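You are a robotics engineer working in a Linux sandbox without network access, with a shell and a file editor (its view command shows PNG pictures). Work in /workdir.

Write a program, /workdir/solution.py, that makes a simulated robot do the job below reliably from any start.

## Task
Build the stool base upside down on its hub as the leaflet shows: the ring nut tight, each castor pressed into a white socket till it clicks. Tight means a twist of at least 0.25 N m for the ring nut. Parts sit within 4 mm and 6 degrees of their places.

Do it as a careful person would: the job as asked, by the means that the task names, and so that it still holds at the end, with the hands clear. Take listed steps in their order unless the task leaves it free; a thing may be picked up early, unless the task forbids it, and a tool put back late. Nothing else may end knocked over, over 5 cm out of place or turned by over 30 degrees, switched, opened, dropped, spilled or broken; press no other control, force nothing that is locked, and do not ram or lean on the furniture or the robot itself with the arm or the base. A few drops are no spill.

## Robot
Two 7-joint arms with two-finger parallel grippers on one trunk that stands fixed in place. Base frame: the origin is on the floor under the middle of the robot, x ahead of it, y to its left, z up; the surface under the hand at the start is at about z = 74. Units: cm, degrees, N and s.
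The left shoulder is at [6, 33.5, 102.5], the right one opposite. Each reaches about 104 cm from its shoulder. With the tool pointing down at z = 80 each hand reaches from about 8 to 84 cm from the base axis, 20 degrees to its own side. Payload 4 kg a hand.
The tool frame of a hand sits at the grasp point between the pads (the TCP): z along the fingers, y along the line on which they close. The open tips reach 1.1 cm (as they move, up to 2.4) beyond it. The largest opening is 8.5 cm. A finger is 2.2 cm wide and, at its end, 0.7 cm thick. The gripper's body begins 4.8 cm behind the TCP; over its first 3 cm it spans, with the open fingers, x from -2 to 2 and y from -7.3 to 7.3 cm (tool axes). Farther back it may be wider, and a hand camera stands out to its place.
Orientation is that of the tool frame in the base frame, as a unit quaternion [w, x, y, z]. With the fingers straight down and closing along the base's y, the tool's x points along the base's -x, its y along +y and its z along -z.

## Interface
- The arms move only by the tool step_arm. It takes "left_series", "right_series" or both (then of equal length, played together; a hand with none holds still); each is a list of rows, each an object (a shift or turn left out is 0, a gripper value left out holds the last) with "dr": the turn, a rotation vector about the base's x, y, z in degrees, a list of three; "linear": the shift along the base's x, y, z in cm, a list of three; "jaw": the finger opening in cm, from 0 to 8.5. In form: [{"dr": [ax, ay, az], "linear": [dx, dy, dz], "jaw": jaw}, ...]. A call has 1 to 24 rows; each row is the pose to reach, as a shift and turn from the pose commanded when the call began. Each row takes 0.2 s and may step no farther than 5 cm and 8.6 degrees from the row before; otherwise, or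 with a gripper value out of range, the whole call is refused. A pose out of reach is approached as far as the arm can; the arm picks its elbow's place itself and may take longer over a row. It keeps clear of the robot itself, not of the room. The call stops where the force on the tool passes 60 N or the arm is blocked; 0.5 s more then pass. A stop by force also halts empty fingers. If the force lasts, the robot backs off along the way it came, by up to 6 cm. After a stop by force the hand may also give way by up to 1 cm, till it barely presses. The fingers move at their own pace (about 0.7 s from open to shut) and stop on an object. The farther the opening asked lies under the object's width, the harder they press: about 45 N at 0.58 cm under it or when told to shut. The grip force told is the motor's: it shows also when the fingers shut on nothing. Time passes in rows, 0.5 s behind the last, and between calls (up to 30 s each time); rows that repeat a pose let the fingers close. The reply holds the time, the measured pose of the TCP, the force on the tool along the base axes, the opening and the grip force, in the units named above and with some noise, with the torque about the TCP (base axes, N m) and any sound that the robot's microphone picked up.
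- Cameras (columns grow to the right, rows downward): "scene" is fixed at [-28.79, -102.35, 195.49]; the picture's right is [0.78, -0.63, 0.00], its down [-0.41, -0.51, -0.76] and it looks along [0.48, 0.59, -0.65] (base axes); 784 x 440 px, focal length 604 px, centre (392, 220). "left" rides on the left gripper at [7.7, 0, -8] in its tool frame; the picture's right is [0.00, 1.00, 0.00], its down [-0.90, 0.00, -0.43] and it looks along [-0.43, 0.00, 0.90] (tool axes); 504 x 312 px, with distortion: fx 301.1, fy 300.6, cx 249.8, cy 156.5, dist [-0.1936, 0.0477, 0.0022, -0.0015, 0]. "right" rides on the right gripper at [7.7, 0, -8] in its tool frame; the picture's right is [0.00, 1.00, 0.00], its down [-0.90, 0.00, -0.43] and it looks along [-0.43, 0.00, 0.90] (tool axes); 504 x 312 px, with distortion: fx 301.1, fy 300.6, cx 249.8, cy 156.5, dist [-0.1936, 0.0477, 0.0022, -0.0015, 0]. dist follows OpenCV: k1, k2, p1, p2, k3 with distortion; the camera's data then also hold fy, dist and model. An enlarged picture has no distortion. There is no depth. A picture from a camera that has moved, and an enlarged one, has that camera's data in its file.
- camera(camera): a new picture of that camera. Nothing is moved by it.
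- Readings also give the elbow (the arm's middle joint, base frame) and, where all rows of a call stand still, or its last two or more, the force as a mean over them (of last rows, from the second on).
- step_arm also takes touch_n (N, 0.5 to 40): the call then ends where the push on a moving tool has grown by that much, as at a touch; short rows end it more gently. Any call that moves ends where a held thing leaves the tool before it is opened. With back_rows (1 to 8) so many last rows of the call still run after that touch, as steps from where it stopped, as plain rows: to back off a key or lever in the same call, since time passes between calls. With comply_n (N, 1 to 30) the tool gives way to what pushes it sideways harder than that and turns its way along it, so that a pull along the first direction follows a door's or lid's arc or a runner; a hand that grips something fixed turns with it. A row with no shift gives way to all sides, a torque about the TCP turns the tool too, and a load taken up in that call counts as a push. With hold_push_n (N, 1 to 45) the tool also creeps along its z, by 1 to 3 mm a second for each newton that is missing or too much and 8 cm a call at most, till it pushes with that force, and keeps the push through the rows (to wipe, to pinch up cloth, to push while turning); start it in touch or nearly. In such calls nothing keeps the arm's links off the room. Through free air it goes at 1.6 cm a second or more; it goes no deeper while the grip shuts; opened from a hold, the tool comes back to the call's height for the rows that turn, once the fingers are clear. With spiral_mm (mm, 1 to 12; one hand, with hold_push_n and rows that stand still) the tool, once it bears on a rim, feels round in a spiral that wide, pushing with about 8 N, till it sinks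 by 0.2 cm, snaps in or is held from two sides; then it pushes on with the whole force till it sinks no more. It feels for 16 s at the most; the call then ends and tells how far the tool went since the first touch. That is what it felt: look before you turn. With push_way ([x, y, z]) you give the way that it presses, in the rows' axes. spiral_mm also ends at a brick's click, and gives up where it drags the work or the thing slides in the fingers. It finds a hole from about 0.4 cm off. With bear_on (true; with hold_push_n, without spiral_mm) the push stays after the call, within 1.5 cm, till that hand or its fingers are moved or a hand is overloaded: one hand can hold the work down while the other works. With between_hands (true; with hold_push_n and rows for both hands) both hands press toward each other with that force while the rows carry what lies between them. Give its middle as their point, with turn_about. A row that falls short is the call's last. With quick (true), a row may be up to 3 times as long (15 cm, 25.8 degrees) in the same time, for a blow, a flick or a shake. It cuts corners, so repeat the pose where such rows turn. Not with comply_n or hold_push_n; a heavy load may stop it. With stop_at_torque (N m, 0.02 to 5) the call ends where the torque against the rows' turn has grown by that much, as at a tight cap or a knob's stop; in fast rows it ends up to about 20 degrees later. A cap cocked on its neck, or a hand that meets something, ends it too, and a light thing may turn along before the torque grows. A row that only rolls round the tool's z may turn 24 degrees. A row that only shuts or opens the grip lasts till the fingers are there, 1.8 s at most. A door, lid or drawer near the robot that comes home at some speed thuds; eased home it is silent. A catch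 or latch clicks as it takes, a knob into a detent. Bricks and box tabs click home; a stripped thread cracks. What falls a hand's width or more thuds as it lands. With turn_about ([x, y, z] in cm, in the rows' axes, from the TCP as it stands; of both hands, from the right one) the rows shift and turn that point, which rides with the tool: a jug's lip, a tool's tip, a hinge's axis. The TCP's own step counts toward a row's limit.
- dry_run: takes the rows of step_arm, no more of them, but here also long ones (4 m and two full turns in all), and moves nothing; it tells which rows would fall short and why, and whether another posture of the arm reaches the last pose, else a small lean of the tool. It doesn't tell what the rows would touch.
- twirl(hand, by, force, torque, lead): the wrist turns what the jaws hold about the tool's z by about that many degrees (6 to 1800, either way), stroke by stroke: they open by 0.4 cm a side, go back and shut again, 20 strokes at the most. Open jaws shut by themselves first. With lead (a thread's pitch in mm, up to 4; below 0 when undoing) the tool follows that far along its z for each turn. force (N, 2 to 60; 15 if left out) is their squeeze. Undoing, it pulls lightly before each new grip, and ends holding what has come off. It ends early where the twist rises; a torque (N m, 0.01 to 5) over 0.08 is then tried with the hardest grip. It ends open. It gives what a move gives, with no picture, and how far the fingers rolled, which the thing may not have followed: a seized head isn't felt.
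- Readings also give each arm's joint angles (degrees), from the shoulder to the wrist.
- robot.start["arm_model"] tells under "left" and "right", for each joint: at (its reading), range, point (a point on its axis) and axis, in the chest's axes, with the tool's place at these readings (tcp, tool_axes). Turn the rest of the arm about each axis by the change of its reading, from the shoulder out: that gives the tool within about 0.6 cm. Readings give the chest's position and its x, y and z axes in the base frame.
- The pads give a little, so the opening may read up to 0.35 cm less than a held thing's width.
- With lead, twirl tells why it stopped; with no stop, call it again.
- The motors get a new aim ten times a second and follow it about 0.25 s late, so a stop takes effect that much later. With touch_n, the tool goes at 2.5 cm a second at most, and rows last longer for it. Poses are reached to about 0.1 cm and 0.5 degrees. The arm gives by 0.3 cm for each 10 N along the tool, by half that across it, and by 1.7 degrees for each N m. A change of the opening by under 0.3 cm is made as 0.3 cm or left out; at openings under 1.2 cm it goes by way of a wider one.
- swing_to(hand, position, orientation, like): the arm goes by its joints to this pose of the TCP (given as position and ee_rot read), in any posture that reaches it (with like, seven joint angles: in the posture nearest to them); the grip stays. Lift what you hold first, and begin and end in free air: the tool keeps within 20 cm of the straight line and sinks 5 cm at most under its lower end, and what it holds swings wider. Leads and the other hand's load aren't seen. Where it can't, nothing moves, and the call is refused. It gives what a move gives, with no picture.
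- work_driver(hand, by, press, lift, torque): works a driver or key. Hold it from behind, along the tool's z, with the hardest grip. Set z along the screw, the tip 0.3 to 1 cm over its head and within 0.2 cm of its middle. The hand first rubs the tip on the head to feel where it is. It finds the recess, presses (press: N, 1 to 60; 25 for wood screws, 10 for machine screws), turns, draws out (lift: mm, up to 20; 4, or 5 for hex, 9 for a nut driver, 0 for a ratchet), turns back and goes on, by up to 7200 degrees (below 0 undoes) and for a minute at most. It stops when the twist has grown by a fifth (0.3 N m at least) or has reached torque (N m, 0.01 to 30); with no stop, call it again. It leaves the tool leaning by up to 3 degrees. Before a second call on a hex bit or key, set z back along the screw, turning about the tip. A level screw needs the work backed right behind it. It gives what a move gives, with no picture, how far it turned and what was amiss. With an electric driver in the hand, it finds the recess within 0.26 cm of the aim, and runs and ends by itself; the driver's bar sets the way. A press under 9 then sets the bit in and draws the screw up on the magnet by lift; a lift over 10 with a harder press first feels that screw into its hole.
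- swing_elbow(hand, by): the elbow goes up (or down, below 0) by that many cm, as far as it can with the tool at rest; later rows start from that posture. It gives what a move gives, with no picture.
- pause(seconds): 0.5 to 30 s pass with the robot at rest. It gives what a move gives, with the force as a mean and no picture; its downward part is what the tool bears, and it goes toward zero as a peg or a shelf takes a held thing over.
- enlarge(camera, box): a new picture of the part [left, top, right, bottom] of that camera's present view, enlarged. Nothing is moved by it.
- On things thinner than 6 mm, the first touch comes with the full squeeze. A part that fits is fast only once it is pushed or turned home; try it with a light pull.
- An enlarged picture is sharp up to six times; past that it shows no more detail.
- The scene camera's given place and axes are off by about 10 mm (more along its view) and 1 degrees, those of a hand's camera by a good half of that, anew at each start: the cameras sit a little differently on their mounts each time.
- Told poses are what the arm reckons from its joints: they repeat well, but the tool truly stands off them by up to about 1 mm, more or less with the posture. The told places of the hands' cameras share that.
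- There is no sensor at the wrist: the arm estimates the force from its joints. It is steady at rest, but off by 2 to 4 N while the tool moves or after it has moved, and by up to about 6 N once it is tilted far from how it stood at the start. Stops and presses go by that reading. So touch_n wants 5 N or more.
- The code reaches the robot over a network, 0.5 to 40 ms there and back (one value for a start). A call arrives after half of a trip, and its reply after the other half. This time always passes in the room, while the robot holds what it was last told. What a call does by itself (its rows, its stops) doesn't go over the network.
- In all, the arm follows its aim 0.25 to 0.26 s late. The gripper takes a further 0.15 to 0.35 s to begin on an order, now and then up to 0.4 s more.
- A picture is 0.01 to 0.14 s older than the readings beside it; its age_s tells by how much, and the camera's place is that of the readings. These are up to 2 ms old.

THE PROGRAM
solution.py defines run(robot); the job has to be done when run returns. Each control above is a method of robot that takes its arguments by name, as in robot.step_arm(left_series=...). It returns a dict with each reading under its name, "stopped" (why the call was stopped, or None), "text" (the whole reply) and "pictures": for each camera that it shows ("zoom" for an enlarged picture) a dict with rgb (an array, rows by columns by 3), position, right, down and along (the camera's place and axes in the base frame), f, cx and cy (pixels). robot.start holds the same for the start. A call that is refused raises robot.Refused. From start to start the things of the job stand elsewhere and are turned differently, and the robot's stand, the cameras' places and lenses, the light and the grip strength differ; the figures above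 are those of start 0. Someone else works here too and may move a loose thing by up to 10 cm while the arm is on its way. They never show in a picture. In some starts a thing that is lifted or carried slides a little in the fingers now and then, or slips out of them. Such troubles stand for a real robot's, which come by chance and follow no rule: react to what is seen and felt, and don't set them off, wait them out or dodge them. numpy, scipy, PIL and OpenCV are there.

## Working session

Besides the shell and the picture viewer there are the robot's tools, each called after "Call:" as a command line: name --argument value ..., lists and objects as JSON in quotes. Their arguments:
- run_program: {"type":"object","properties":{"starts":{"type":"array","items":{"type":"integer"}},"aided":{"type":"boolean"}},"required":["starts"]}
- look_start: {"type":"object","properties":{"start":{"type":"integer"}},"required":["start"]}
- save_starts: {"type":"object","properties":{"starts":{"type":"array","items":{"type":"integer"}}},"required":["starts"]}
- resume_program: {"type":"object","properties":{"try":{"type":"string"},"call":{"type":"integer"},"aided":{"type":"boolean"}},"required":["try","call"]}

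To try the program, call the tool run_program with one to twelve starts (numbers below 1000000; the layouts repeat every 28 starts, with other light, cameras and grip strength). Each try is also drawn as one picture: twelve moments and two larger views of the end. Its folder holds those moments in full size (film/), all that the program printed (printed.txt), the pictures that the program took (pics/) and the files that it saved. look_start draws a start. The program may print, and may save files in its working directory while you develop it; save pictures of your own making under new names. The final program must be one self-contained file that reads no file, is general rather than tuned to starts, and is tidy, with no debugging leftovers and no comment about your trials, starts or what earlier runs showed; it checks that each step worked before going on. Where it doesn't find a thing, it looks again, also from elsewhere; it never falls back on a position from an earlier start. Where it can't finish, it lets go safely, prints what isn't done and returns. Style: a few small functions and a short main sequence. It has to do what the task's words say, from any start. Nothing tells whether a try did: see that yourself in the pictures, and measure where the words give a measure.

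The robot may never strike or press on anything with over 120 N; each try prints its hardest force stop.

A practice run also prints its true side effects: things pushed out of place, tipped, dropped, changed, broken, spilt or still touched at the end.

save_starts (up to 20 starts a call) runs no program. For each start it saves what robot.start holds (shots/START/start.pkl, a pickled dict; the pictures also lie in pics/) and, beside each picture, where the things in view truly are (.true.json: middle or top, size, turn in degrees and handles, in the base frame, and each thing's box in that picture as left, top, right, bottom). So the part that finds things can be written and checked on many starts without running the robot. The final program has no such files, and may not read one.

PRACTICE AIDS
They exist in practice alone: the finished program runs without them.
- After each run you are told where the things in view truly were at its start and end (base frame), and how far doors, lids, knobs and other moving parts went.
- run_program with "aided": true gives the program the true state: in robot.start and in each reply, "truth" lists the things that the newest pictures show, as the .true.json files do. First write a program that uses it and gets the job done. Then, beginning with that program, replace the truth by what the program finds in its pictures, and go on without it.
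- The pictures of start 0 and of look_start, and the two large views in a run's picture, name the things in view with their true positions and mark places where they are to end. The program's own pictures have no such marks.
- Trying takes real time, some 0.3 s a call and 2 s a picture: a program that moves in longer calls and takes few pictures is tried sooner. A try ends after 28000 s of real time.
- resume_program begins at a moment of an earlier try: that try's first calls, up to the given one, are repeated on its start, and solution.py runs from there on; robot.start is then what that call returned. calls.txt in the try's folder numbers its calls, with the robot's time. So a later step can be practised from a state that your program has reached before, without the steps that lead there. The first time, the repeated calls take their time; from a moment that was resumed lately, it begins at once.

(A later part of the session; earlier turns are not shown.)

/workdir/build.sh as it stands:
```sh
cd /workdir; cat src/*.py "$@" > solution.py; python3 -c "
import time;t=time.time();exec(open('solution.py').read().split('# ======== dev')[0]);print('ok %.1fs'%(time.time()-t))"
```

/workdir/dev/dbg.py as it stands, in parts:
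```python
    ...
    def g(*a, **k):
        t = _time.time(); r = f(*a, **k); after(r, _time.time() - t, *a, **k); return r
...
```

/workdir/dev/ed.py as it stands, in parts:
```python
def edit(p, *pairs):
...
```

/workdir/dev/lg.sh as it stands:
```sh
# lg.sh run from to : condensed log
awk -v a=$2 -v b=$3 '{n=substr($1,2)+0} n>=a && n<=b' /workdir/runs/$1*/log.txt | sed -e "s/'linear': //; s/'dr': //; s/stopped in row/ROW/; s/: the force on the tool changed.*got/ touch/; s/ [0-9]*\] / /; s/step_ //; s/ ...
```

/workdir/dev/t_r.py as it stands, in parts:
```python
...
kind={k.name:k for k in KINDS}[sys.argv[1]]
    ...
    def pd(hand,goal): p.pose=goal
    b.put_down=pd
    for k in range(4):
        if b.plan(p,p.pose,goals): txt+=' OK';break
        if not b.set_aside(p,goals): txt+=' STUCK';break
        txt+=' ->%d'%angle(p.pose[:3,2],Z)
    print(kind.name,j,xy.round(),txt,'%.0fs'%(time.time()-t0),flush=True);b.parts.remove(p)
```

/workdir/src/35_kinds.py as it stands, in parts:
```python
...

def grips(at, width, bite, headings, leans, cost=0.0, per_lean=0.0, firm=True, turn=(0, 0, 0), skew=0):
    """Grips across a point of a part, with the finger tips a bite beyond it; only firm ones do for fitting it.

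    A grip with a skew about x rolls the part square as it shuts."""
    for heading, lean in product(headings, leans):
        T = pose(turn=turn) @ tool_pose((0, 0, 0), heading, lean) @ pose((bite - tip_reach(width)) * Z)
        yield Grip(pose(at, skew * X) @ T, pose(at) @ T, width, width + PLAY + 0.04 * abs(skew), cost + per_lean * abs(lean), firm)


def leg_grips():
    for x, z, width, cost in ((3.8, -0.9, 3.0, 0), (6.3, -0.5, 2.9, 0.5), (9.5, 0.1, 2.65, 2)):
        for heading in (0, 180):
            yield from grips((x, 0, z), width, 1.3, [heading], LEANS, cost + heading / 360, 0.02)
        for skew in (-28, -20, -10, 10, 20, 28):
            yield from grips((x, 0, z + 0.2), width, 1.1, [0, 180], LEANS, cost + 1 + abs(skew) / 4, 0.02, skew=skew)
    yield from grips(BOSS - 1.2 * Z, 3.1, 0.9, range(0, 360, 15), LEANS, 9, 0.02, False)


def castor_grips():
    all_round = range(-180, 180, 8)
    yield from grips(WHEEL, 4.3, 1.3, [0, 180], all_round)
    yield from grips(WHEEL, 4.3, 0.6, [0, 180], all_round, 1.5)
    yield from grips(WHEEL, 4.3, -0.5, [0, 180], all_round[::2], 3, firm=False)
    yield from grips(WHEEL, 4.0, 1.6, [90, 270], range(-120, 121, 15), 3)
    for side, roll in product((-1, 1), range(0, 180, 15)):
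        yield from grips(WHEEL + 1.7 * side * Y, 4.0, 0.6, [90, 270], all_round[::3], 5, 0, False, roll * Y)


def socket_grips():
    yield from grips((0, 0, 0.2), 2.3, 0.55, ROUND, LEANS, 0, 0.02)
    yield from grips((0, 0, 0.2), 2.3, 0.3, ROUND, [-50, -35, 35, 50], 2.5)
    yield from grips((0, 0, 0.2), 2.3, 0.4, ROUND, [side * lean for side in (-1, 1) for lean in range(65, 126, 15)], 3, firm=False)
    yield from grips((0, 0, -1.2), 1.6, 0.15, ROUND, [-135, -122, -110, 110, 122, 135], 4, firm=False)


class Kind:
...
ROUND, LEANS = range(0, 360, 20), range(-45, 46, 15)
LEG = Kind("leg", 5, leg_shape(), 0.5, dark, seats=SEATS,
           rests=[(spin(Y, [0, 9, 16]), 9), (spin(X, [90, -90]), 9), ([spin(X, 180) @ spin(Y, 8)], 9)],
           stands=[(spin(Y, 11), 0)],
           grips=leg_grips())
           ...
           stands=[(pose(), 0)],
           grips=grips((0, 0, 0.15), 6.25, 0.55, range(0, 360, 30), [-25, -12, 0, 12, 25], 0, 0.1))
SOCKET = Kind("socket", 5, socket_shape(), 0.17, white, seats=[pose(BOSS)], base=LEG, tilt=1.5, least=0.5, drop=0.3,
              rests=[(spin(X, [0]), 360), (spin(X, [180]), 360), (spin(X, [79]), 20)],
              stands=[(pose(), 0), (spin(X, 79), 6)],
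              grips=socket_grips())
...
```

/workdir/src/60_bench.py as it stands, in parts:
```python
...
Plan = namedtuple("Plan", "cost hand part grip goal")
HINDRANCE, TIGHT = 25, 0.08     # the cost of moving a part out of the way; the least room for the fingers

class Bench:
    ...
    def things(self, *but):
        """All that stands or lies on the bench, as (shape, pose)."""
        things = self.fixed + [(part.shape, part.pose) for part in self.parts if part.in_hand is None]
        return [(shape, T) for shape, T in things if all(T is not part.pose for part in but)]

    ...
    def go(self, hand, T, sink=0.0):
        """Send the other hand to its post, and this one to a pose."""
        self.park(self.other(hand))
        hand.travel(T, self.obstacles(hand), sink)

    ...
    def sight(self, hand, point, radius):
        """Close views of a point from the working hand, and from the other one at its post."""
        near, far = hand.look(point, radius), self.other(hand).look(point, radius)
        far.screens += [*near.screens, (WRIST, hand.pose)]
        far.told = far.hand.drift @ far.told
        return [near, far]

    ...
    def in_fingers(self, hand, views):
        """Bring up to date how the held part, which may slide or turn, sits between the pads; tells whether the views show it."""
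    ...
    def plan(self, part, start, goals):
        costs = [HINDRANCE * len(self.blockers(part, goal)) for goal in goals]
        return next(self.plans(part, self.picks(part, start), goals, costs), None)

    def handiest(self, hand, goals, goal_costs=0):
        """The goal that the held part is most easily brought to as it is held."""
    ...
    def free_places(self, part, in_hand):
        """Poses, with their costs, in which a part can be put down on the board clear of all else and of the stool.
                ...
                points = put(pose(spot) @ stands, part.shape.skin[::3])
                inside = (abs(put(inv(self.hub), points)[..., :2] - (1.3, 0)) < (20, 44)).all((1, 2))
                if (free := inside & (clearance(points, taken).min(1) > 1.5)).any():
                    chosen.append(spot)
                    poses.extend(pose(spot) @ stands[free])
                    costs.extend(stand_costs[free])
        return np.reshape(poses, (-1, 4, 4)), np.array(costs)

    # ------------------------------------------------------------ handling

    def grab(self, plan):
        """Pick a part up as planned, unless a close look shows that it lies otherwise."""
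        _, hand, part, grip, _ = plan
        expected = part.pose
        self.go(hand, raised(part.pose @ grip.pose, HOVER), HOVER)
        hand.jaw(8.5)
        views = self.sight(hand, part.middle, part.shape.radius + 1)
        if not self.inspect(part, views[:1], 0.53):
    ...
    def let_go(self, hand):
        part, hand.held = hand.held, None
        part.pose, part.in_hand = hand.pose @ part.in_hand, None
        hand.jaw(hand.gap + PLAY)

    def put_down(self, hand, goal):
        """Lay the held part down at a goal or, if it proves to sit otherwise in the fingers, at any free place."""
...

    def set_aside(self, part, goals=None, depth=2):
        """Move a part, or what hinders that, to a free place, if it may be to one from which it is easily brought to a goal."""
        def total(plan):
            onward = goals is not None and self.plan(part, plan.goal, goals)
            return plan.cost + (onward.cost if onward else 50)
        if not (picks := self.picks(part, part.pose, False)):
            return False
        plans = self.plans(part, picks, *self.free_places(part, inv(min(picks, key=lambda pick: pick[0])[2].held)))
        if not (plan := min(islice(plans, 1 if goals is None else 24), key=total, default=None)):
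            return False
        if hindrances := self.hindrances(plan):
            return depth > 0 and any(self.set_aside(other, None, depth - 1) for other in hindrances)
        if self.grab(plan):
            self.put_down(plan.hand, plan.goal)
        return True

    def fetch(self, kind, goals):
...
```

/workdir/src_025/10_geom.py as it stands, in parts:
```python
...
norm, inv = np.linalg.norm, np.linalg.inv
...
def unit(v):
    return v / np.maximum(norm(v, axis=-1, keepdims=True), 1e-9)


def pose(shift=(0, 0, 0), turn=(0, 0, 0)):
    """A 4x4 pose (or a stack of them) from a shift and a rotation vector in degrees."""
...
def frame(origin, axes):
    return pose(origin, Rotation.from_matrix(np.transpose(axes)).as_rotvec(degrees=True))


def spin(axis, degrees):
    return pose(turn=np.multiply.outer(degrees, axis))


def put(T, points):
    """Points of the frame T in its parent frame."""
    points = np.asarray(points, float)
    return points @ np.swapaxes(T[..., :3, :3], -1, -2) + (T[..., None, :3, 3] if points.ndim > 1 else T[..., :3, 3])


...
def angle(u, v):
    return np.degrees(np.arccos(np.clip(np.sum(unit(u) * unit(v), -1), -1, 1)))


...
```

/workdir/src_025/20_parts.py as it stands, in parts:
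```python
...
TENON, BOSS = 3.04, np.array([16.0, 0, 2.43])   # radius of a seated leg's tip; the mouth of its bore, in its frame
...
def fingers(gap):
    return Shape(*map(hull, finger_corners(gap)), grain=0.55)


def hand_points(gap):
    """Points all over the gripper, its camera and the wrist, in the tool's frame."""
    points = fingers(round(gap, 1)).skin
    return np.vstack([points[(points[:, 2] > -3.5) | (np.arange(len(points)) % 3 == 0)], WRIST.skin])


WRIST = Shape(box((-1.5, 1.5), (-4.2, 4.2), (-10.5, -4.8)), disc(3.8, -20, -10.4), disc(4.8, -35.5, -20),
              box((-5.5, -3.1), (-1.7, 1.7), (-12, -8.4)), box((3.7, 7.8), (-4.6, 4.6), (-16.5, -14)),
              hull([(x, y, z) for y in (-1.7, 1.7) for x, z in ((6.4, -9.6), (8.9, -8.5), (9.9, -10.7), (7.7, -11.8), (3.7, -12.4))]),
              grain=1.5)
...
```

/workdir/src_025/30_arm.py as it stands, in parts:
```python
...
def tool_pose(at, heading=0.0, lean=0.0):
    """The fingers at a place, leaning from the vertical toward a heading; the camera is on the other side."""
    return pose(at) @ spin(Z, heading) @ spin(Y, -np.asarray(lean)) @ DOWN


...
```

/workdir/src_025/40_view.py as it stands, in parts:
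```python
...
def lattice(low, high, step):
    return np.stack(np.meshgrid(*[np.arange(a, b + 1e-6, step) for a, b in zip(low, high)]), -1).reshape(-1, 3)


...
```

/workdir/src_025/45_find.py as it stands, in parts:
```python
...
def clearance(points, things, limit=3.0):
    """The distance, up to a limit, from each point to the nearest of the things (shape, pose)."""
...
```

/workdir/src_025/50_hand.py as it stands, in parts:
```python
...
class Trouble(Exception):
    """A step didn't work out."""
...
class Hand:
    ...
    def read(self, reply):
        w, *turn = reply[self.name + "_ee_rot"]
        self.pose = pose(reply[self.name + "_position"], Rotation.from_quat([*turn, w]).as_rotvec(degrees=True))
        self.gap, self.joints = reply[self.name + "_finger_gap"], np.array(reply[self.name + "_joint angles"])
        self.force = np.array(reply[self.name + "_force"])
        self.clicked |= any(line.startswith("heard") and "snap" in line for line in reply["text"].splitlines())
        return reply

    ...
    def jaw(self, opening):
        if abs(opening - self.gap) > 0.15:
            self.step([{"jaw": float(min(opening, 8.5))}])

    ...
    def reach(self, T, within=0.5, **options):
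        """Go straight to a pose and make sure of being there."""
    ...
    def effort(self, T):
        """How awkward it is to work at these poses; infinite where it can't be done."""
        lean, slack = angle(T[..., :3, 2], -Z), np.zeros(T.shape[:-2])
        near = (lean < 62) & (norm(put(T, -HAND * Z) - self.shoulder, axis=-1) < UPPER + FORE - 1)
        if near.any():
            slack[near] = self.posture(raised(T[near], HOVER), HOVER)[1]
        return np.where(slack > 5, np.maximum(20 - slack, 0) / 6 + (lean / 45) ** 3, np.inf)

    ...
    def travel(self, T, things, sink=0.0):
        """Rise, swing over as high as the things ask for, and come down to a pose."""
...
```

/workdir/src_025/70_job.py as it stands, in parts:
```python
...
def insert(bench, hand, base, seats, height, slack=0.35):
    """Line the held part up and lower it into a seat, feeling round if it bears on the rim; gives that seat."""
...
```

```bash
cd /workdir && cp -r src src_026 && python3 - <<'EOF'
import sys
sys.path.insert(0,'dev')
from ed import edit
edit('src/35_kinds.py',
 ("firm=True, turn=(0, 0, 0), skew=0):", "firm=True, turn=np.eye(4), skew=0):"),
 ("T = pose(turn=turn) @ tool_pose((0, 0, 0), heading, lean)", "T = turn @ tool_pose((0, 0, 0), heading, lean)"),
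 ("all_round[::3], 5, 0, False, roll * Y)", "all_round[::3], 5, 0, False, spin(Y, roll))"),
 ("""    yield from grips(BOSS - 1.2 * Z, 3.1, 0.9, range(0, 360, 15), LEANS, 9, 0.02, False)
""", """        yield from grips((x, 0, z), width, 0.2, [0, 180], LEANS, cost, 0.02, False, spin(X, 180))
    yield from grips(BOSS - 1.2 * Z, 3.1, 0.9, range(0, 360, 15), LEANS, 9, 0.02, False)
    for (x, z, width, slope), roll in product(((3.6, -1.6, 3.4, 4), (9.5, -0.4, 3.1, 13), (12, 0.15, 2.95, 13)), (-90, 90)):
        yield from grips((x, 0, z), width, 0.7, [0, 180], LEANS, 0, 0.02, False, spin(Y, -slope) @ spin(X, roll))
"""),
 ("""110, 122, 135], 4, firm=False)
""", """110, 122, 135], 4, firm=False)
    yield from grips((0, 0, -0.8), 2.4, 0.3, [0, 180], range(-60, 61, 15), 4, firm=False, turn=spin(X, -90))
"""),
 ("stands=[(pose(), 0), (spin(X, 79), 6)],", "stands=[(pose(), 0), *((spin(X, 79) @ spin(Z, roll), 6) for roll in range(0, 360, 40))],"),
 ("grips=grips((0, 0, 0.15), 6.25, 0.55, range(0, 360, 30), [-25, -12, 0, 12, 25], 0, 0.1))",
  "grips=[*grips((0, 0, 0.15), 6.25, 0.55, range(0, 360, 30), [-25, -12, 0, 12, 25], 0, 0.1),\n"
  "                  *grips((0, 0, 0), 6.25, 0.5, range(0, 360, 30), [-55, 55], 4, firm=False)])"))
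edit('src/60_bench.py',
 ('''    # ------------------------------------------------------------ handling
''','''    def meeting(self, hand, part, grip):
        """Where in the air a hand with this grip can pass a part to the other one, and the grip of that; None if nowhere."""
        other, ways = self.other(hand), []
        giver = [(fingers(round(grip.opening, 1)), grip.held), (WRIST, grip.held)]
        for second in part.kind.grips:
            a, b = grip.held[:3, 2], second.held[:3, 2]
            if second.firm and second.cost < 2 and 70 < angle(a, b) < 110:
                if clearance(put(second.held @ pose(np.outer([0, -4, -8], Z)), hand_points(second.opening + 2)), giver).min() > 1.5:
                    across, up = hand.side * unit(b - a), -unit(a + b)
                    poses = MEETINGS @ inv(frame(part.shape.middle, [np.cross(across, up), across, up]))
                    costs = hand.effort(poses @ grip.held) + other.effort(poses @ second.held) + second.cost
                    costs += hand.effort(poses @ grip.held @ APART) + other.effort(poses @ second.held @ APART)
                    ways += [(costs.min(), poses[costs.argmin()], second)] * (costs.min() < np.inf).item()
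        return min(ways, key=lambda way: way[0])[1:] if ways else None

    # ------------------------------------------------------------ handling
'''),
 ("HINDRANCE, TIGHT = 25, 0.08 ", "APART = pose(-10 * Z)           # where a hand stands off a part that is passed on\nMEETINGS = (pose(lattice((52, -10, 96), (64, 20, 96), 10))[:, None] @ spin(Z, [0, -20, 20])).reshape(-1, 4, 4)\nHINDRANCE, TIGHT = 25, 0.08 "),
 ('''    def set_aside(self, part, goals=None, depth=2):''','''    def pass_on(self, hand, grip):
        """Pass the held part to the other hand, which puts it down."""
        part, other = hand.held, self.other(hand)
        T, second = self.meeting(hand, part, grip)
        self.go(hand, T @ grip.held @ APART)
        other.travel(T @ second.held @ APART, self.things() + self.bounds + [(part.shape, hand.pose @ part.in_hand), (WRIST, hand.pose)])
        hand.reach(T @ grip.held, pace=2)
        try:
            if not self.in_fingers(hand, self.sight(hand, put(T, part.shape.middle), part.shape.radius + 2)):
                raise Trouble(f"the {part.kind.name} can't be made out in the fingers")
            T = hand.pose @ part.in_hand @ second.held
            other.jaw(second.opening + 2)
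            other.reach(T @ pose(-5 * Z), pace=2)
            other.reach(T, 0.2, pace=0.5, touch_n=12)
            other.jaw(0)
            if abs(other.gap - second.width) > 0.6:
                other.jaw(second.opening)
                raise Trouble(f"the {part.kind.name} wasn't passed on")
            self.let_go(hand)
            other.held, part.in_hand = part, inv(second.held)
        finally:
            for each in sorted(self.hands, key=lambda each: each.held is part):
                each.reach(each.pose @ APART, pace=2)
        self.put_down(other, self.handiest(other, *self.free_places(part, part.in_hand)))

    def set_aside(self, part, goals=None, depth=2):'''),
 ('''        if not (picks := self.picks(part, part.pose, False)):
            return False
''','''        overturned = part.kind is LEG and part.pose[2, 2] < 0.6     # then one hand alone can't right it
        picks = [(cost, hand, grip) for cost, hand, grip in self.picks(part, part.pose, False) if not overturned or self.meeting(hand, part, grip)]
        if not picks:
            return False
'''),
 ('''        if self.grab(plan):
            self.put_down(plan.hand, plan.goal)
        return True
''','''        if self.grab(plan):
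            self.pass_on(plan.hand, plan.grip) if overturned else self.put_down(plan.hand, plan.goal)
        return True
'''))
EOF
bash build.sh dev/dbg.py; cd dev; python3 - <<'EOF'
import re
s=open('t_r.py').read()
s=s.replace("    b.put_down=pd\n","    b.put_down=pd\n    def po(hand,grip):\n        global txt\n        T,g=b.meeting(hand,p,grip);o=b.other(hand);txt+=' pass %s %s lean %.0f %.0f'%(hand.name,put(T,p.shape.middle),angle((T@grip.held)[:3,2],-Z),angle((T@g.held)[:3,2],-Z));p.in_hand=inv(g.held);o.held=p;o.gap=g.width;p.pose=b.handiest(o,*b.free_places(p,p.in_hand));p.in_hand=o.held=None;o.gap=8.5\n    b.pass_on=po\n")
open('t_r.py','w').write(s)
EOF
timeout 500 python3 t_r.py leg 1 40 | grep -v "^leg 0" & timeout 500 python3 t_r.py socket 1 60 | grep -v "^socket 0\|]  OK"; wait
```

```text
ok 5.2s
leg 1 [  1. -22.]  pass right [ 52. -10.  96.] lean 50 50 ->10 OK 4s
leg 1 [-12.  23.]  pass left [52. 10. 96.] lean 45 45 ->10 OK 4s
leg 2 [  1. -28.]  pass right [ 52. -10.  96.] lean 45 45 ->10 OK 2s
leg 2 [-15.  29.]  pass left [ 52. -10.  96.] lean 45 45 ->10 OK 4s
leg 3 [ -2. -28.]  pass right [ 52. -10.  96.] lean 52 52 ->10 OK 1s
leg 3 [ 9. 32.]  pass left [ 52. -10.  96.] lean 52 53 ->10 OK 1s
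leg 3 [ 5. 29.]  pass left [ 52. -10.  96.] lean 52 53 ->10 OK 1s
leg 3 [ 11. -35.]  pass right [ 52. -10.  96.] lean 52 53 ->10 OK 1s
leg 3 [ 13. -21.]  pass right [ 52. -10.  96.] lean 52 53 ->10 OK 1s
leg 1 [-12.  24.]  pass left [52. 10. 96.] lean 45 45 ->10 OK 5s
leg 2 [12. 24.]  pass left [ 52. -10.  96.] lean 41 41 ->10 OK 2s
leg 3 [ 12. -26.]  pass right [ 52. -10.  96.] lean 52 52 ->10 OK 1s
leg 1 [ 15. -45.]  STUCK 0s
leg 3 [-11.  23.]  pass left [ 52. -10.  96.] lean 52 53 ->10 OK 1s
leg 1 [13. 10.]  STUCK 0s
leg 2 [-6. 27.]  pass left [ 52. -10.  96.] lean 45 45 ->10 OK 3s
leg 1 [10.  7.]  pass left [ 52. -10.  96.] lean 50 50 ->10 OK 3s
leg 3 [-12. -50.]  pass right [ 52. -10.  96.] lean 52 52 ->10 OK 1s
leg 3 [-17.  45.]  STUCK 0s
leg 3 [-17.  19.]  pass left [ 52. -10.  96.] lean 52 52 ->10 OK 1s
leg 3 [-23. -45.]  pass right [ 52. -10.  96.] lean 52 53 ->10 OK 1s
leg 1 [-17. -16.]  pass left [ 52. -10.  96.] lean 50 50 ->10 OK 4s
leg 2 [ 17. -24.]  STUCK 0s
leg 2 [-21. -48.]  pass right [ 52. -10.  96.] lean 45 45 ->10 OK 3s
leg 3 [18. 14.]  STUCK 0s
leg 2 [ 20. -20.]  STUCK 0s
leg 2 [ -1. -12.]  pass right [ 52. -10.  96.] lean 45 45 ->10 OK 3s
leg 3 [-3. 32.]  pass left [ 52. -10.  96.] lean 52 53 ->10 OK 1s
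socket 1 [-10. -12.]  ->79 OK 12s
socket 3 [-18. -14.]  ->79 OK 15s
socket 1 [ 11. -28.]  ->79 OK 11s
socket 1 [20. 20.]  ->79 OK 13s
socket 1 [-17.  47.]  ->79 OK 13s
socket 1 [ 5. 26.]  ->79 OK 15s
socket 2 [15. -3.]  STUCK 1s
socket 1 [-15.  29.]  ->79 OK 18s
socket 3 [15. 35.]  ->79 OK 16s
socket 1 [ 14. -28.]  ->79 OK 14s
socket 1 [17. 13.]  ->79 OK 5s
socket 1 [-14.  32.]  ->79 OK 17s
socket 3 [-16. -17.]  ->0 OK 92s
socket 1 [ 9. 13.]  STUCK 0s
socket 3 [ 5. 30.]  ->79 OK 15s
socket 1 [-21. -30.]  ->79 OK 16s
socket 2 [-18. -17.]  ->79 OK 14s
socket 1 [18. 16.]  ->79 OK 12s
socket 1 [ -2. -35.]  ->79 OK 14s
socket 1 [-17.  46.]  ->79 OK 11s
socket 3 [ 15. -45.]  ->79 OK 14s
socket 3 [21. 10.]  STUCK 0s
socket 3 [21. 24.]  ->0 OK 94s
socket 3 [-1. 47.]  ->79 OK 19s
socket 1 [ -4. -35.]  ->79 OK 14s
```

```bash
cd /workdir && ls shots | tr '\n' ' '; ls runs/026_start18/state03*; sed -n '333,345p' runs/026_start18/calls.txt | cut -c1-120; echo "026_start18 339" > dev/resume.txt; cd dev; bash lg.sh 026_start15 440 456 200 | grep -v "aligned\|register"; bash lg.sh 026_start17 738 756 200 | grep -v "aligned\|register"; bash lg.sh 026_start16 262 362 170 | grep -v "aligned\|register\|swing"
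```

```text
0 1 10 11 12 13 14 15 16 17 18 19 2 28 29 3 30 31 32 33 34 35 4 5 6 7 8 9 runs/026_start18/state0325.pkl
runs/026_start18/state0327.pkl
runs/026_start18/state0339.pkl
runs/026_start18/state0363.pkl
333 437.1 s enlarge
334 437.1 s enlarge
335 438.3 s pause
336 438.3 s enlarge
337 438.4 s enlarge
338 438.4 s enlarge
339 438.4 s enlarge
340 441.6 s pause
341 444.9 s step_arm
342 445.8 s step_arm
343 452.6 s swing_to
344 466.0 s swing_to
345 467.1 s pause
[446 556s track inspect plate [444] sup 0.75 moved [ 0.03 -0.09 0.02] [-0.3 -0.3 0. ]
[447 558s r 1 {'jaw': 6.96} -> [ 54.69 -32.85 83.72] g 7.04 F [-1.4 0.4 -2.2] q 
[448 559s r 1 {[0.05, -0.04, -2.92], [0.03, -0.21, 0.07]} -> [ 54.73 -32.91 80.87] g 7.04 F [-1.2 -0.8 -0.3] q 
[449 561s r 8 {[0.01, 0.02, -3.57], [0.03, -0.21, 0.07]} {'touch_n': 12} -> [ 54.7 -32.85 77.22] g 7.04 F [-1.3 0. -0.1] q 
[450 562s r 1 {'jaw': 0.0} -> [ 54.81 -32.91 77.3 ] g 0.0 F [-0.7 -1.4 2.6] q 
[451 563s r 1 {[-0.07, 0.02, -0.0], [-0.08, 0.35, 0.07]} {'touch_n': 10} -> [ 54.69 -32.84 77.28] g 0.0 F [-0.5 -0.2 2.3] q 
[452 565s r 1 {'jaw': 6.96} -> [ 54.69 -32.9 77.19] g 6.91 F [-2. 0. -0.2] q 
[452 565s TROUBLE lay_plate: the plate wasn't caught
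[455 571s r 14 {[0.0, 0.0, 6.5], [0.0, 0.0, 0.0]} {'touch_n': 20} -> [ 54.7 -32.84 83.75] g 6.91 F [-2.4 -1.1 -0.4] q 
[456 573s r 3 {[0.0, 0.0, 9.25], [0.0, 0.0, 0.0]} -> [ 54.67 -32.87 93.08] g 6.91 F [-0.8 -0.3 -1.4] q 
[738 981s r swing 0 -> [ 66.33 -27.04 93.07] g 5.25 F [ 2.2 -0.2 -0.8] q [12 51 0 50 14 86 63] 
[739 982s r 3 {[0.0, 0.03, -7.72], [-0.14, -0.12, -0.09]} -> [ 66.4 -27.01 85.37] g 5.25 F [ 1.5 0. -0.8] q 
[740 983s r 1 {'jaw': 8.5} -> [ 66.36 -27.01 85.33] g 8.51 F [ 2. 0.2 -0.9] q 
[747 985s track inspect socket [745] sup 0.82 moved [ 0.01 -0.15 0.08] [ 1.6 -0.2 -1.7]
[748 987s r 1 {'jaw': 3.6} -> [ 66.36 -27.01 85.33] g 3.65 F [ 2. 0.2 -0.9] q 
[749 988s r 1 {[-0.01, -0.23, -2.89], [1.68, -0.01, -1.73]} -> [ 66.37 -27.17 82.43] g 3.68 F [ 0.9 -1.8 -1.4] q 
[750 990s r 7 {[-0.02, -0.07, -3.49], [0.1, -0.34, 0.13]} {'touch_n': 12} -> [ 66.25 -27.27 78.88] g 3.65 F [ 1. -0.3 0.1] q 
[751 992s r 1 {'jaw': 0.0} -> [ 66.35 -27.26 78.89] g 0.0 F [ 0.8 0.4 -1.7] q 
[752 992s r 1 {[-0.0, 0.02, 0.05], [0.07, 0.07, 0.09]} {'touch_n': 10} -> [ 66.34 -27.26 79. ] g 0.0 F [ 0.9 0.4 -1.8] q 
[753 994s r 1 {'jaw': 3.6} -> [ 66.34 -27.26 79. ] g 3.58 F [ 0.8 0.4 -1.8] q 
[753 994s TROUBLE fit_socket: the socket wasn't caught
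[756 1000s r 14 {[0.0, 0.0, 6.5], [0.0, 0.0, 0.0]} {'touch_n': 20} -> [ 66.27 -27.26 85.45] g 3.58 F [ 0.9 1.7 -3.9] q 
[264 361s track inspect leg [262] sup 0.90 moved [0.04 0.05 0.07] [ 0.2 -0.7 -0.1]
[265 363s l 1 {'jaw': 4.2} -> [68.37 42.13 85.27] g 4.19 F [0. 0.8 0.8] q 
[266 364s l 1 {[0.07, 0.07, -2.98], [0.11, -0.9, -0.27]} -> [68.43 42.17 82.35] g 4.19 F [-0.3 0.6 -1.7] q 
[267 366s l 8 {[0.01, 0.03, -3.56], [0.03, -0.08, 0.33]} {'touch_n': 12} -> [68.44 42.22 78.72] g 4.19 F [0.7 0.4 0.7] q 
[268 368s l 1 {'jaw': 0.0} -> [68.49 42.23 78.74] g 2.88 F [0.4 0.3 0.4] q 
[269 369s l 3 {[-0.05, -0.03, 2.05], [0.02, -0.17, -0.17]} -> [68.43 42.16 80.76] g 2.88 F [ 0.3 0.9 -0.7] q 
[270 371s l 5 {[0.01, 0.04, 4.53], [-0.14, 0.27, 0.21]} -> [68.44 42.26 85.34] g 2.88 F [ 0.9 0.3 -2.1] q 
[271 372s l 3 {[0.0, 0.0, 7.66], [0.0, 0.0, 0.0]} -> [68.41 42.21 92.99] g 2.88 F [ 0.5 0.5 -1.5] q 
[271 372s REFUSED [-2. 50. -2. 53. 17. 78. 86.] [ 20. 55. 0. 43. -12. 74. -126.] True
[274 385s l 2 {[0.01, -0.04, -6.63], [-0.15, -0.17, 0.04]} -> [70.32 3.48 86.34] g 2.88 F [ 1.2 0.3 -0.4] q 
[284 387s track in_fingers leg [279, 284] sup 0.75 moved [-0.02 0.12 0.15] [ 0.3 0.8 -0. ]
[285 390s l 1 {[-0.02, -0.08, -2.68], [0.01, -0.72, 0.1]} -> [70.25 3.35 83.66] g 2.88 F [-0.2 -0.2 -1.2] q 
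[292 392s track in_fingers leg [290, 292] sup 0.83 moved [-0. -0.02 -0.01] [-0.2 0.1 0. ]
[292 392s lined up leg [ 0.94 -2.89 0. ] r[ 0. 0. -72.]
[293 396s l 19 {[0.03, 0.06, -4.54], [0.16, 0.1, 0.13]} {'touch_n': 10} -> [70.29 3.32 82.52] g 2.85 F [0.1 0. 0.7] q ROW 10 (left hand): the force on the tool changed by
[294 398s l 9 {[0.0, 0.0, 4.3], [0.0, 0.0, 0.0]} {'touch_n': 20} -> [70.3 3.39 86.86] g 2.85 F [ 1.3 0.7 -0.1] q 
[295 399s l 2 {[0.0, 0.0, 6.14], [0.0, 0.0, 0.0]} -> [70.23 3.39 92.97] g 2.85 F [ 1.3 0.6 -0.4] q 
[297 400s l 2 {[-0.05, -0.05, -6.75], [0.03, -0.08, 0.15]} -> [70.33 3.35 86.31] g 2.85 F [1.2 0.9 0.4] q 
[307 403s track in_fingers leg [302, 307] sup 0.80 moved [-0.12 0.37 -0.36] [4.7 1.5 0.3]
[308 405s l 1 {[0.11, -0.25, -2.38], [-4.74, -1.55, -0.2]} -> [70.41 3.12 83.91] g 2.85 F [ 0.5 0.3 -1.3] q 
[315 408s track in_fingers leg [313, 315] sup 0.80 moved [-0.01 0.03 -0.02] [-0.1 -0.3 -0. ]
[315 408s lined up leg [ 0.94 -2.89 0. ] r[ 0. 0. -72.]
[316 413s l 19 {[0.0, -0.01, -4.55], [0.04, 0.5, -0.13]} {'touch_n': 10} -> [70.4 3.08 79.53] g 2.85 F [0.9 1.2 4.5] q 
[316 413s lower leg l -0.07 [0.9 1.2 4.5]
[317 414s l 1 {'jaw': 4.15} -> [70.36 3.1 79.28] g 4.16 F [1. 0.2 0.1] q 
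[318 415s l 4 {[0.0, 0.0, 6.5], [0.0, 0.0, 0.0]} -> [70.32 3.08 85.83] g 4.13 F [ 0. -0.8 0.3] q 
[319 417s l 1 {'jaw': 8.5} -> [70.32 3.07 85.87] g 8.51 F [ 0.1 -0.6 0.2] q 
[329 419s track inspect leg [324, 329] sup 0.83 moved [-0.02 0.04 -0.07] [-0.1 0.2 -0.1]
[329 419s FETCH leg
[330 422s l 3 {[0.0, 0.0, 7.13], [0.0, 0.0, 0.0]} -> [70.26 3.12 92.92] g 8.51 F [1.1 0.4 1.1] q 
[332 426s l 3 {[2.43, -0.22, -7.51], [-0.02, 0.12, 0.16]} -> [82.87 43.18 85.46] g 8.51 F [-0.9 0.5 -0.9] q 
[339 428s track inspect leg [337] sup 0.80 moved [ 0.02 -0.19 0.08] [-0.6 0.4 -0.2]
[340 430s l 1 {'jaw': 5.32} -> [82.87 43.18 85.45] g 5.31 F [-0.6 0.5 0. ] q 
[341 431s l 1 {[0.07, -0.12, -2.93], [-0.61, 0.3, -0.07]} -> [83.08 43.11 82.84] g 5.31 F [0.5 0.4 1.8] q 
[342 432s l 1 {[-0.14, -0.05, -0.32], [0.04, 0.3, -0.2]} -> [82.81 43.01 82.24] g 5.31 F [-0.6 1.1 -0.3] q 
[343 432s l 1 {[0.13, 0.05, 0.28], [-0.11, -0.31, -0.11]} -> [82.97 43.05 82.5 ] g 5.31 F [-1.1 0.5 -0.5] q 
[344 434s l 7 {[-0.03, 0.01, -3.48], [-0.01, -0.35, -0.11]} {'touch_n': 12} -> [82.93 43.1 79.04] g 5.31 F [-0.6 0.9 0.4] q 
[345 436s l 1 {'jaw': 0.0} -> [83.03 43.08 79.55] g 3.33 F [-0.8 1. 5. ] q 
[346 438s l 3 {[-0.09, -0.02, 1.47], [0.12, 0.48, 0.38]} -> [82.85 43.04 80.56] g 3.17 F [-1.4 0.8 -1.4] q 
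[347 439s l 5 {[0.09, 0.02, 4.96], [-0.12, -0.06, -0.05]} -> [82.98 43.13 85.52] g 3.17 F [-1.3 1.2 -0.8] q 
[348 441s l 3 {[-2.73, 0.18, 7.48], [0.0, 0.0, 0.0]} -> [80.25 43.27 92.84] g 3.17 F [ 0.6 1.2 -0.3] q 
[350 450s l 2 {[-0.03, -0.08, -6.17], [0.12, 0.29, -0.33]} -> [76.38 12.09 86.76] g 3.17 F [ 0.4 0.4 -0.2] q 
[360 452s track in_fingers leg [355, 360] sup 0.41 moved [-0.17 0.04 -0.07] [-0.5 -2. -0.1]
[360 452s track in_fingers leg [355, 360] sup 0.23 moved [0.37 0.04 0.13] [ 1.1 -3.1 3.2]
[360 452s track in_fingers leg [355, 360] sup 0.25 moved [ 0.01 -0.05 0.41] [ 0.3 -4.4 1.7]
[360 452s track in_fingers leg [355, 360] sup 0.35 moved [-0.14 -0.07 -0.22] [-0.1 -9.9 0.6]
[360 452s track in_fingers leg [355, 360] sup 0.40 moved [-0.04 0.03 -0.04] [-0. 0.3 0.4]
[360 452s track in_fingers leg [355, 360] sup 0.41 moved [ 0.01 0.06 -0.56] [0.6 9.9 0.4]
[360 452s track in_fingers leg [355, 360] sup 0.24 moved [-0.65 -0.2 -0.01] [ 1.4 0.3 -1.2]
[360 452s track in_fingers leg [355, 360] sup 0.16 moved [-0.74 -0.06 0.21] [ 1.1 4. -0.3]
[360 452s TROUBLE fit_leg: the leg can't be made out in the fingers
[362 459s l 14 {[0.0, 0.0, 6.5], [0.0, 0.0, 0.0]} {'touch_n': 20} -> [76.42 12.14 93.4 ] g 3.17 F [-0.1 0.3 -1.8] q 
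```

Call:
save_starts --starts '[18]'

```text
shots/18: start.pkl, pics/000_scene.true.json, pics/000_right.true.json, pics/000_left.true.json
```

```bash
cd /workdir/dev; bash lg.sh 026_start15 456 480 200 | grep "plate"; bash lg.sh 026_start17 756 790 200 | grep "socket"
```

```text
[475 610s track inspect plate [463, 469, 475] sup 0.14 moved [-0.26 0.14 0.01] [1.2 0.6 1.2]
[475 610s spot plate 1s [(array([ 60.31, -36.46, 75.51]), 0)]
[475 610s FETCH plate
[776 1037s track inspect socket [764, 770, 776] sup 0.18 moved [-0.04 -0.04 0.03] [-0.1 -0.1 0. ]
[776 1037s spot socket 1s [(array([ 72.7 , -23.38, 76.2 ]), 0)]
[776 1037s FETCH socket
[785 1052s track inspect socket [783] sup 0.91 moved [ 0.07 -0.08 0.05] [-0.1 0.7 0.1]
```

```bash
cd /workdir; cat > dev/stop.py <<'EOF'
STEPS = STEPS[:1]
EOF
bash build.sh dev/dbg.py dev/stop.py
```

```text
ok 4.9s
```

Call:
resume_program --try "026_start18" --call 339 --aided true

```text
start 18: the program ran to its end; ended at 540 s after 61 calls; force stops 0; side effects: none; picture: runs/028_start18/film.png
truly, at the start (base frame, cm): stool leg middle [46.7, 34.7, 76.6], turned 117.0 degrees; white socket middle [83.4, -23.8, 76.1], turned -81.0 degrees; stool leg middle [56.3, 44.8, 77.8], turned 90.0 degrees; white socket middle [76.1, -12.3, 76.1], turned -140.0 degrees; stool leg middle [62.4, 44.8, 77.8], turned 90.0 degrees; white socket middle [77.0, -23.6, 76.1], turned 14.0 degrees; stool leg middle [68.5, 44.8, 77.8], turned 90.0 degrees; white socket middle [60.5, -1.8, 76.1], turned -17.0 degrees; stool leg middle [81.4, 21.8, 76.8], turned -132.0 degrees; white socket middle [74.6, -36.1, 75.2], turned -21.0 degrees; clamp plate middle [50.7, -11.6, 75.4], turned -156.0 degrees; stool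 castor middle [53.0, -24.5, 77.8], turned 77.0 degrees; stool castor middle [65.6, -3.9, 76.9], turned -175.0 degrees; stool castor middle [49.6, -36.1, 76.0], turned -146.0 degrees; stool castor middle [61.2, -22.5, 76.9], turned -87.0 degrees; stool castor middle [62.5, -39.7, 76.0], turned 55.0 degrees
truly, at the end (base frame, cm): stool leg middle [58.0, 5.0, 78.4], turned -144.0 degrees; white socket middle [83.4, -23.8, 76.1], turned -81.0 degrees; stool leg middle [71.2, 23.2, 78.4], turned 72.0 degrees; white socket middle [76.1, -12.3, 76.1], turned -140.0 degrees; stool leg middle [58.1, 18.9, 78.4], turned 144.0 degrees; white socket middle [77.0, -23.6, 76.1], turned 14.0 degrees; stool leg middle [64.8, -10.4, 76.6], turned 177.0 degrees; white socket middle [60.5, -1.8, 76.1], turned -17.0 degrees; stool leg middle [71.2, 0.8, 78.4], turned -72.0 degrees; white socket middle [74.6, -36.1, 75.2], turned -21.0 degrees; clamp plate middle [50.7, -11.6, 75.4], turned -156.0 degrees; stool castor middle [53.0, -24.5, 77.8], turned 77.0 degrees; stool castor middle [65.6, -3.9, 76.9], turned -175.0 degrees; stool castor middle [49.6, -36.1, 76.0], turned -146.0 degrees; stool castor middle [62.7, -24.7, 76.9], turned -147.0 degrees; stool castor middle [62.5, -39.7, 76.0], turned 55.0 degrees
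[376 494s] fit_leg: the leg can't be brought to its place as it is held
[378 497s] fit_leg: the leg can't be brought to its place as it is held
[380 500s] fit_leg: the leg can't be brought to its place as it is held
[382 503s] fit_leg: the leg can't be brought to its place as it is held
[384 507s] fit_leg: the leg can't be brought to its place as it is held
[386 510s] fit_leg: the leg can't be brought to its place as it is held
[388 513s] fit_leg: the leg can't be brought to its place as it is held
[390 516s] fit_leg: the leg can't be brought to its place as it is held
[392 520s] fit_leg: the leg can't be brought to its place as it is held
[394 523s] fit_leg: the leg can't be brought to its place as it is held
[394 523s] Gave up, as fit_leg failed time and again. Not fitted: 1 x leg.
[400 540s 503] end [0, 0, 4, 0, 0] aside None presses None
```

```bash
cd /workdir/dev; bash lg.sh 028_start18 339 400 230 | grep -v "aligned\|register"; ls ../runs/028_start18/*.pkl | xargs -n1 basename | tr '\n' ' '
```

```text
[339 0s FETCH leg
[340 445s l 3 {[-1.8, 0.82, 7.13], [0.0, 0.0, 0.0]} -> [67.83 6.5 93.02] g 8.51 F [-0.4 0.6 0.5] q 
[341 452s l swing 0 -> [66.4 43.32 93.03] g 8.51 F [ 1.4 -0.3 1.2] q [-10 46 0 58 0 76 -62] 
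[342 453s l 3 {[0.0, 0.01, -8.53], [-0.13, 0.04, 0.18]} -> [66.43 43.32 84.42] g 8.51 F [ 0.4 0.3 -0.4] q 
[349 455s track inspect leg [347] sup 0.83 moved [-0.02 -0.06 0.01] [0.3 0.2 0. ]
[350 458s l 1 {'jaw': 4.25} -> [66.43 43.31 84.44] g 4.25 F [ 0.3 0.4 -0.5] q 
[351 459s l 1 {[-0.04, -0.05, -2.92], [0.51, 0.22, -0.05]} -> [66.32 43.32 81.55] g 4.25 F [-1. 0.9 0.3] q 
[352 461s l 8 {[0.07, -0.06, -3.53], [-0.02, -0.03, -0.12]} {'touch_n': 12} -> [66.44 43.25 77.97] g 4.25 F [ 1.1 -0.1 0. ] q 
[353 462s l 1 {'jaw': 0.0} -> [66.4 43.24 78. ] g 3.04 F [0.8 0.3 0.1] q 
[354 463s l 3 {[-0.01, 0.02, 2.02], [0.01, 0.13, -0.12]} -> [66.43 43.28 80.09] g 3.04 F [-0.3 0.6 -1.8] q 
[355 465s l 5 {[-0.04, -0.02, 4.43], [-0.15, 0.16, -0.12]} -> [66.39 43.26 84.52] g 3.04 F [-0.4 -0.4 -1.8] q 
[356 466s l 3 {[0.0, 0.0, 8.48], [0.0, 0.0, 0.0]} -> [66.38 43.21 92.94] g 3.04 F [-0.7 0.8 -1.8] q 
[357 472s l swing 0 -> [ 55.27 17.79 104.68] g 3.04 F [ 1.6 -0.9 -0.6] q [ -8 30 -1 84 -45 79 35] 
[358 476s r swing 0 -> [ 47.04 2.55 103.49] g 8.51 F [-0.6 -2.2 -0.6] q [ 46 25 39 99 -67 70 -160] 
[359 478s l 5 {[-0.04, -7.05, -7.07], [0.1, -0.08, 0.22]} -> [55.09 10.74 97.62] g 3.04 F [ 0.5 -1.4 1. ] q 
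[369 480s track in_fingers leg [364, 369] sup 0.88 moved [0.02 0.05 0.05] [ 0.9 -0. -0.7]
[370 483s r 1 {'jaw': 6.3} -> [ 47.06 2.52 103.49] g 6.32 F [-0.8 -1.5 -0.5] q 
[371 484s r 3 {[-0.08, 3.54, -3.57], [1.22, -0.31, -0.6]} -> [46.95 6. 99.9 ] g 6.32 F [-4.4 -2. -0.8] q 
[372 487s r 11 {[0.08, 3.65, -3.46], [-0.27, 0.09, -0.06]} {'touch_n': 12} -> [47. 9.71 96.43] g 6.32 F [-2.1 -2.5 0.1] q 
[373 489s r 1 {'jaw': 0.0} -> [46.99 9.57 96.48] g 3.01 F [-2.3 -2.3 -0.6] q 
[374 490s l 1 {'jaw': 4.34} -> [55.18 10.8 97.65] g 4.39 F [ 1.3 -1.4 2.3] q 
[375 492s l 5 {[-0.03, 7.07, 7.07], [0.0, 0.0, 0.0]} -> [ 55.14 17.89 104.75] g 4.39 F [ 1.4 -1.8 1.7] q 
[376 494s r 6 {[-0.13, -7.2, 6.94], [0.0, 0.0, 0.0]} -> [ 46.89 2.44 103.41] g 3.01 F [-2.8 -0.4 -2.3] q 
[376 494s TROUBLE fit_leg: the leg can't be brought to its place as it is held
[378 497s TROUBLE fit_leg: the leg can't be brought to its place as it is held
[380 500s TROUBLE fit_leg: the leg can't be brought to its place as it is held
[382 503s TROUBLE fit_leg: the leg can't be brought to its place as it is held
[384 507s TROUBLE fit_leg: the leg can't be brought to its place as it is held
[386 510s TROUBLE fit_leg: the leg can't be brought to its place as it is held
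[388 513s TROUBLE fit_leg: the leg can't be brought to its place as it is held
[390 516s TROUBLE fit_leg: the leg can't be brought to its place as it is held
[392 520s TROUBLE fit_leg: the leg can't be brought to its place as it is held
[394 523s TROUBLE fit_leg: the leg can't be brought to its place as it is held
[394 523s TROUBLE Gave up, as fit_leg failed time and again. Not fitted: 1 x leg.
[396 531s l swing 0 -> [ 55.76 46.22 108.3 ] g 4.39 F [ 0.6 -2. 0.6] q [-32 31 1 66 -30 92 -74] 
[397 532s l 1 {'jaw': 8.5} -> [ 55.76 46.22 108.31] g 8.51 F [ 0.5 -2. 0.6] q 
[399 539s r swing 0 -> [ 55.73 -23.42 108.22] g 3.01 F [-3. -0.6 -1.1] q [ -6 20 2 83 -32 73 -92] 
[400 540s r 1 {'jaw': 8.5} -> [ 55.75 -23.39 108.26] g 8.51 F [-3. -0.8 -0.1] q heard: thud | 
[400 540s cpu (16.426477, 0.347097, 211904)
fits.pkl state0339.pkl state0374.pkl state0400.pkl view0347.pkl view0349.pkl view0364.pkl view0369.pkl 
```

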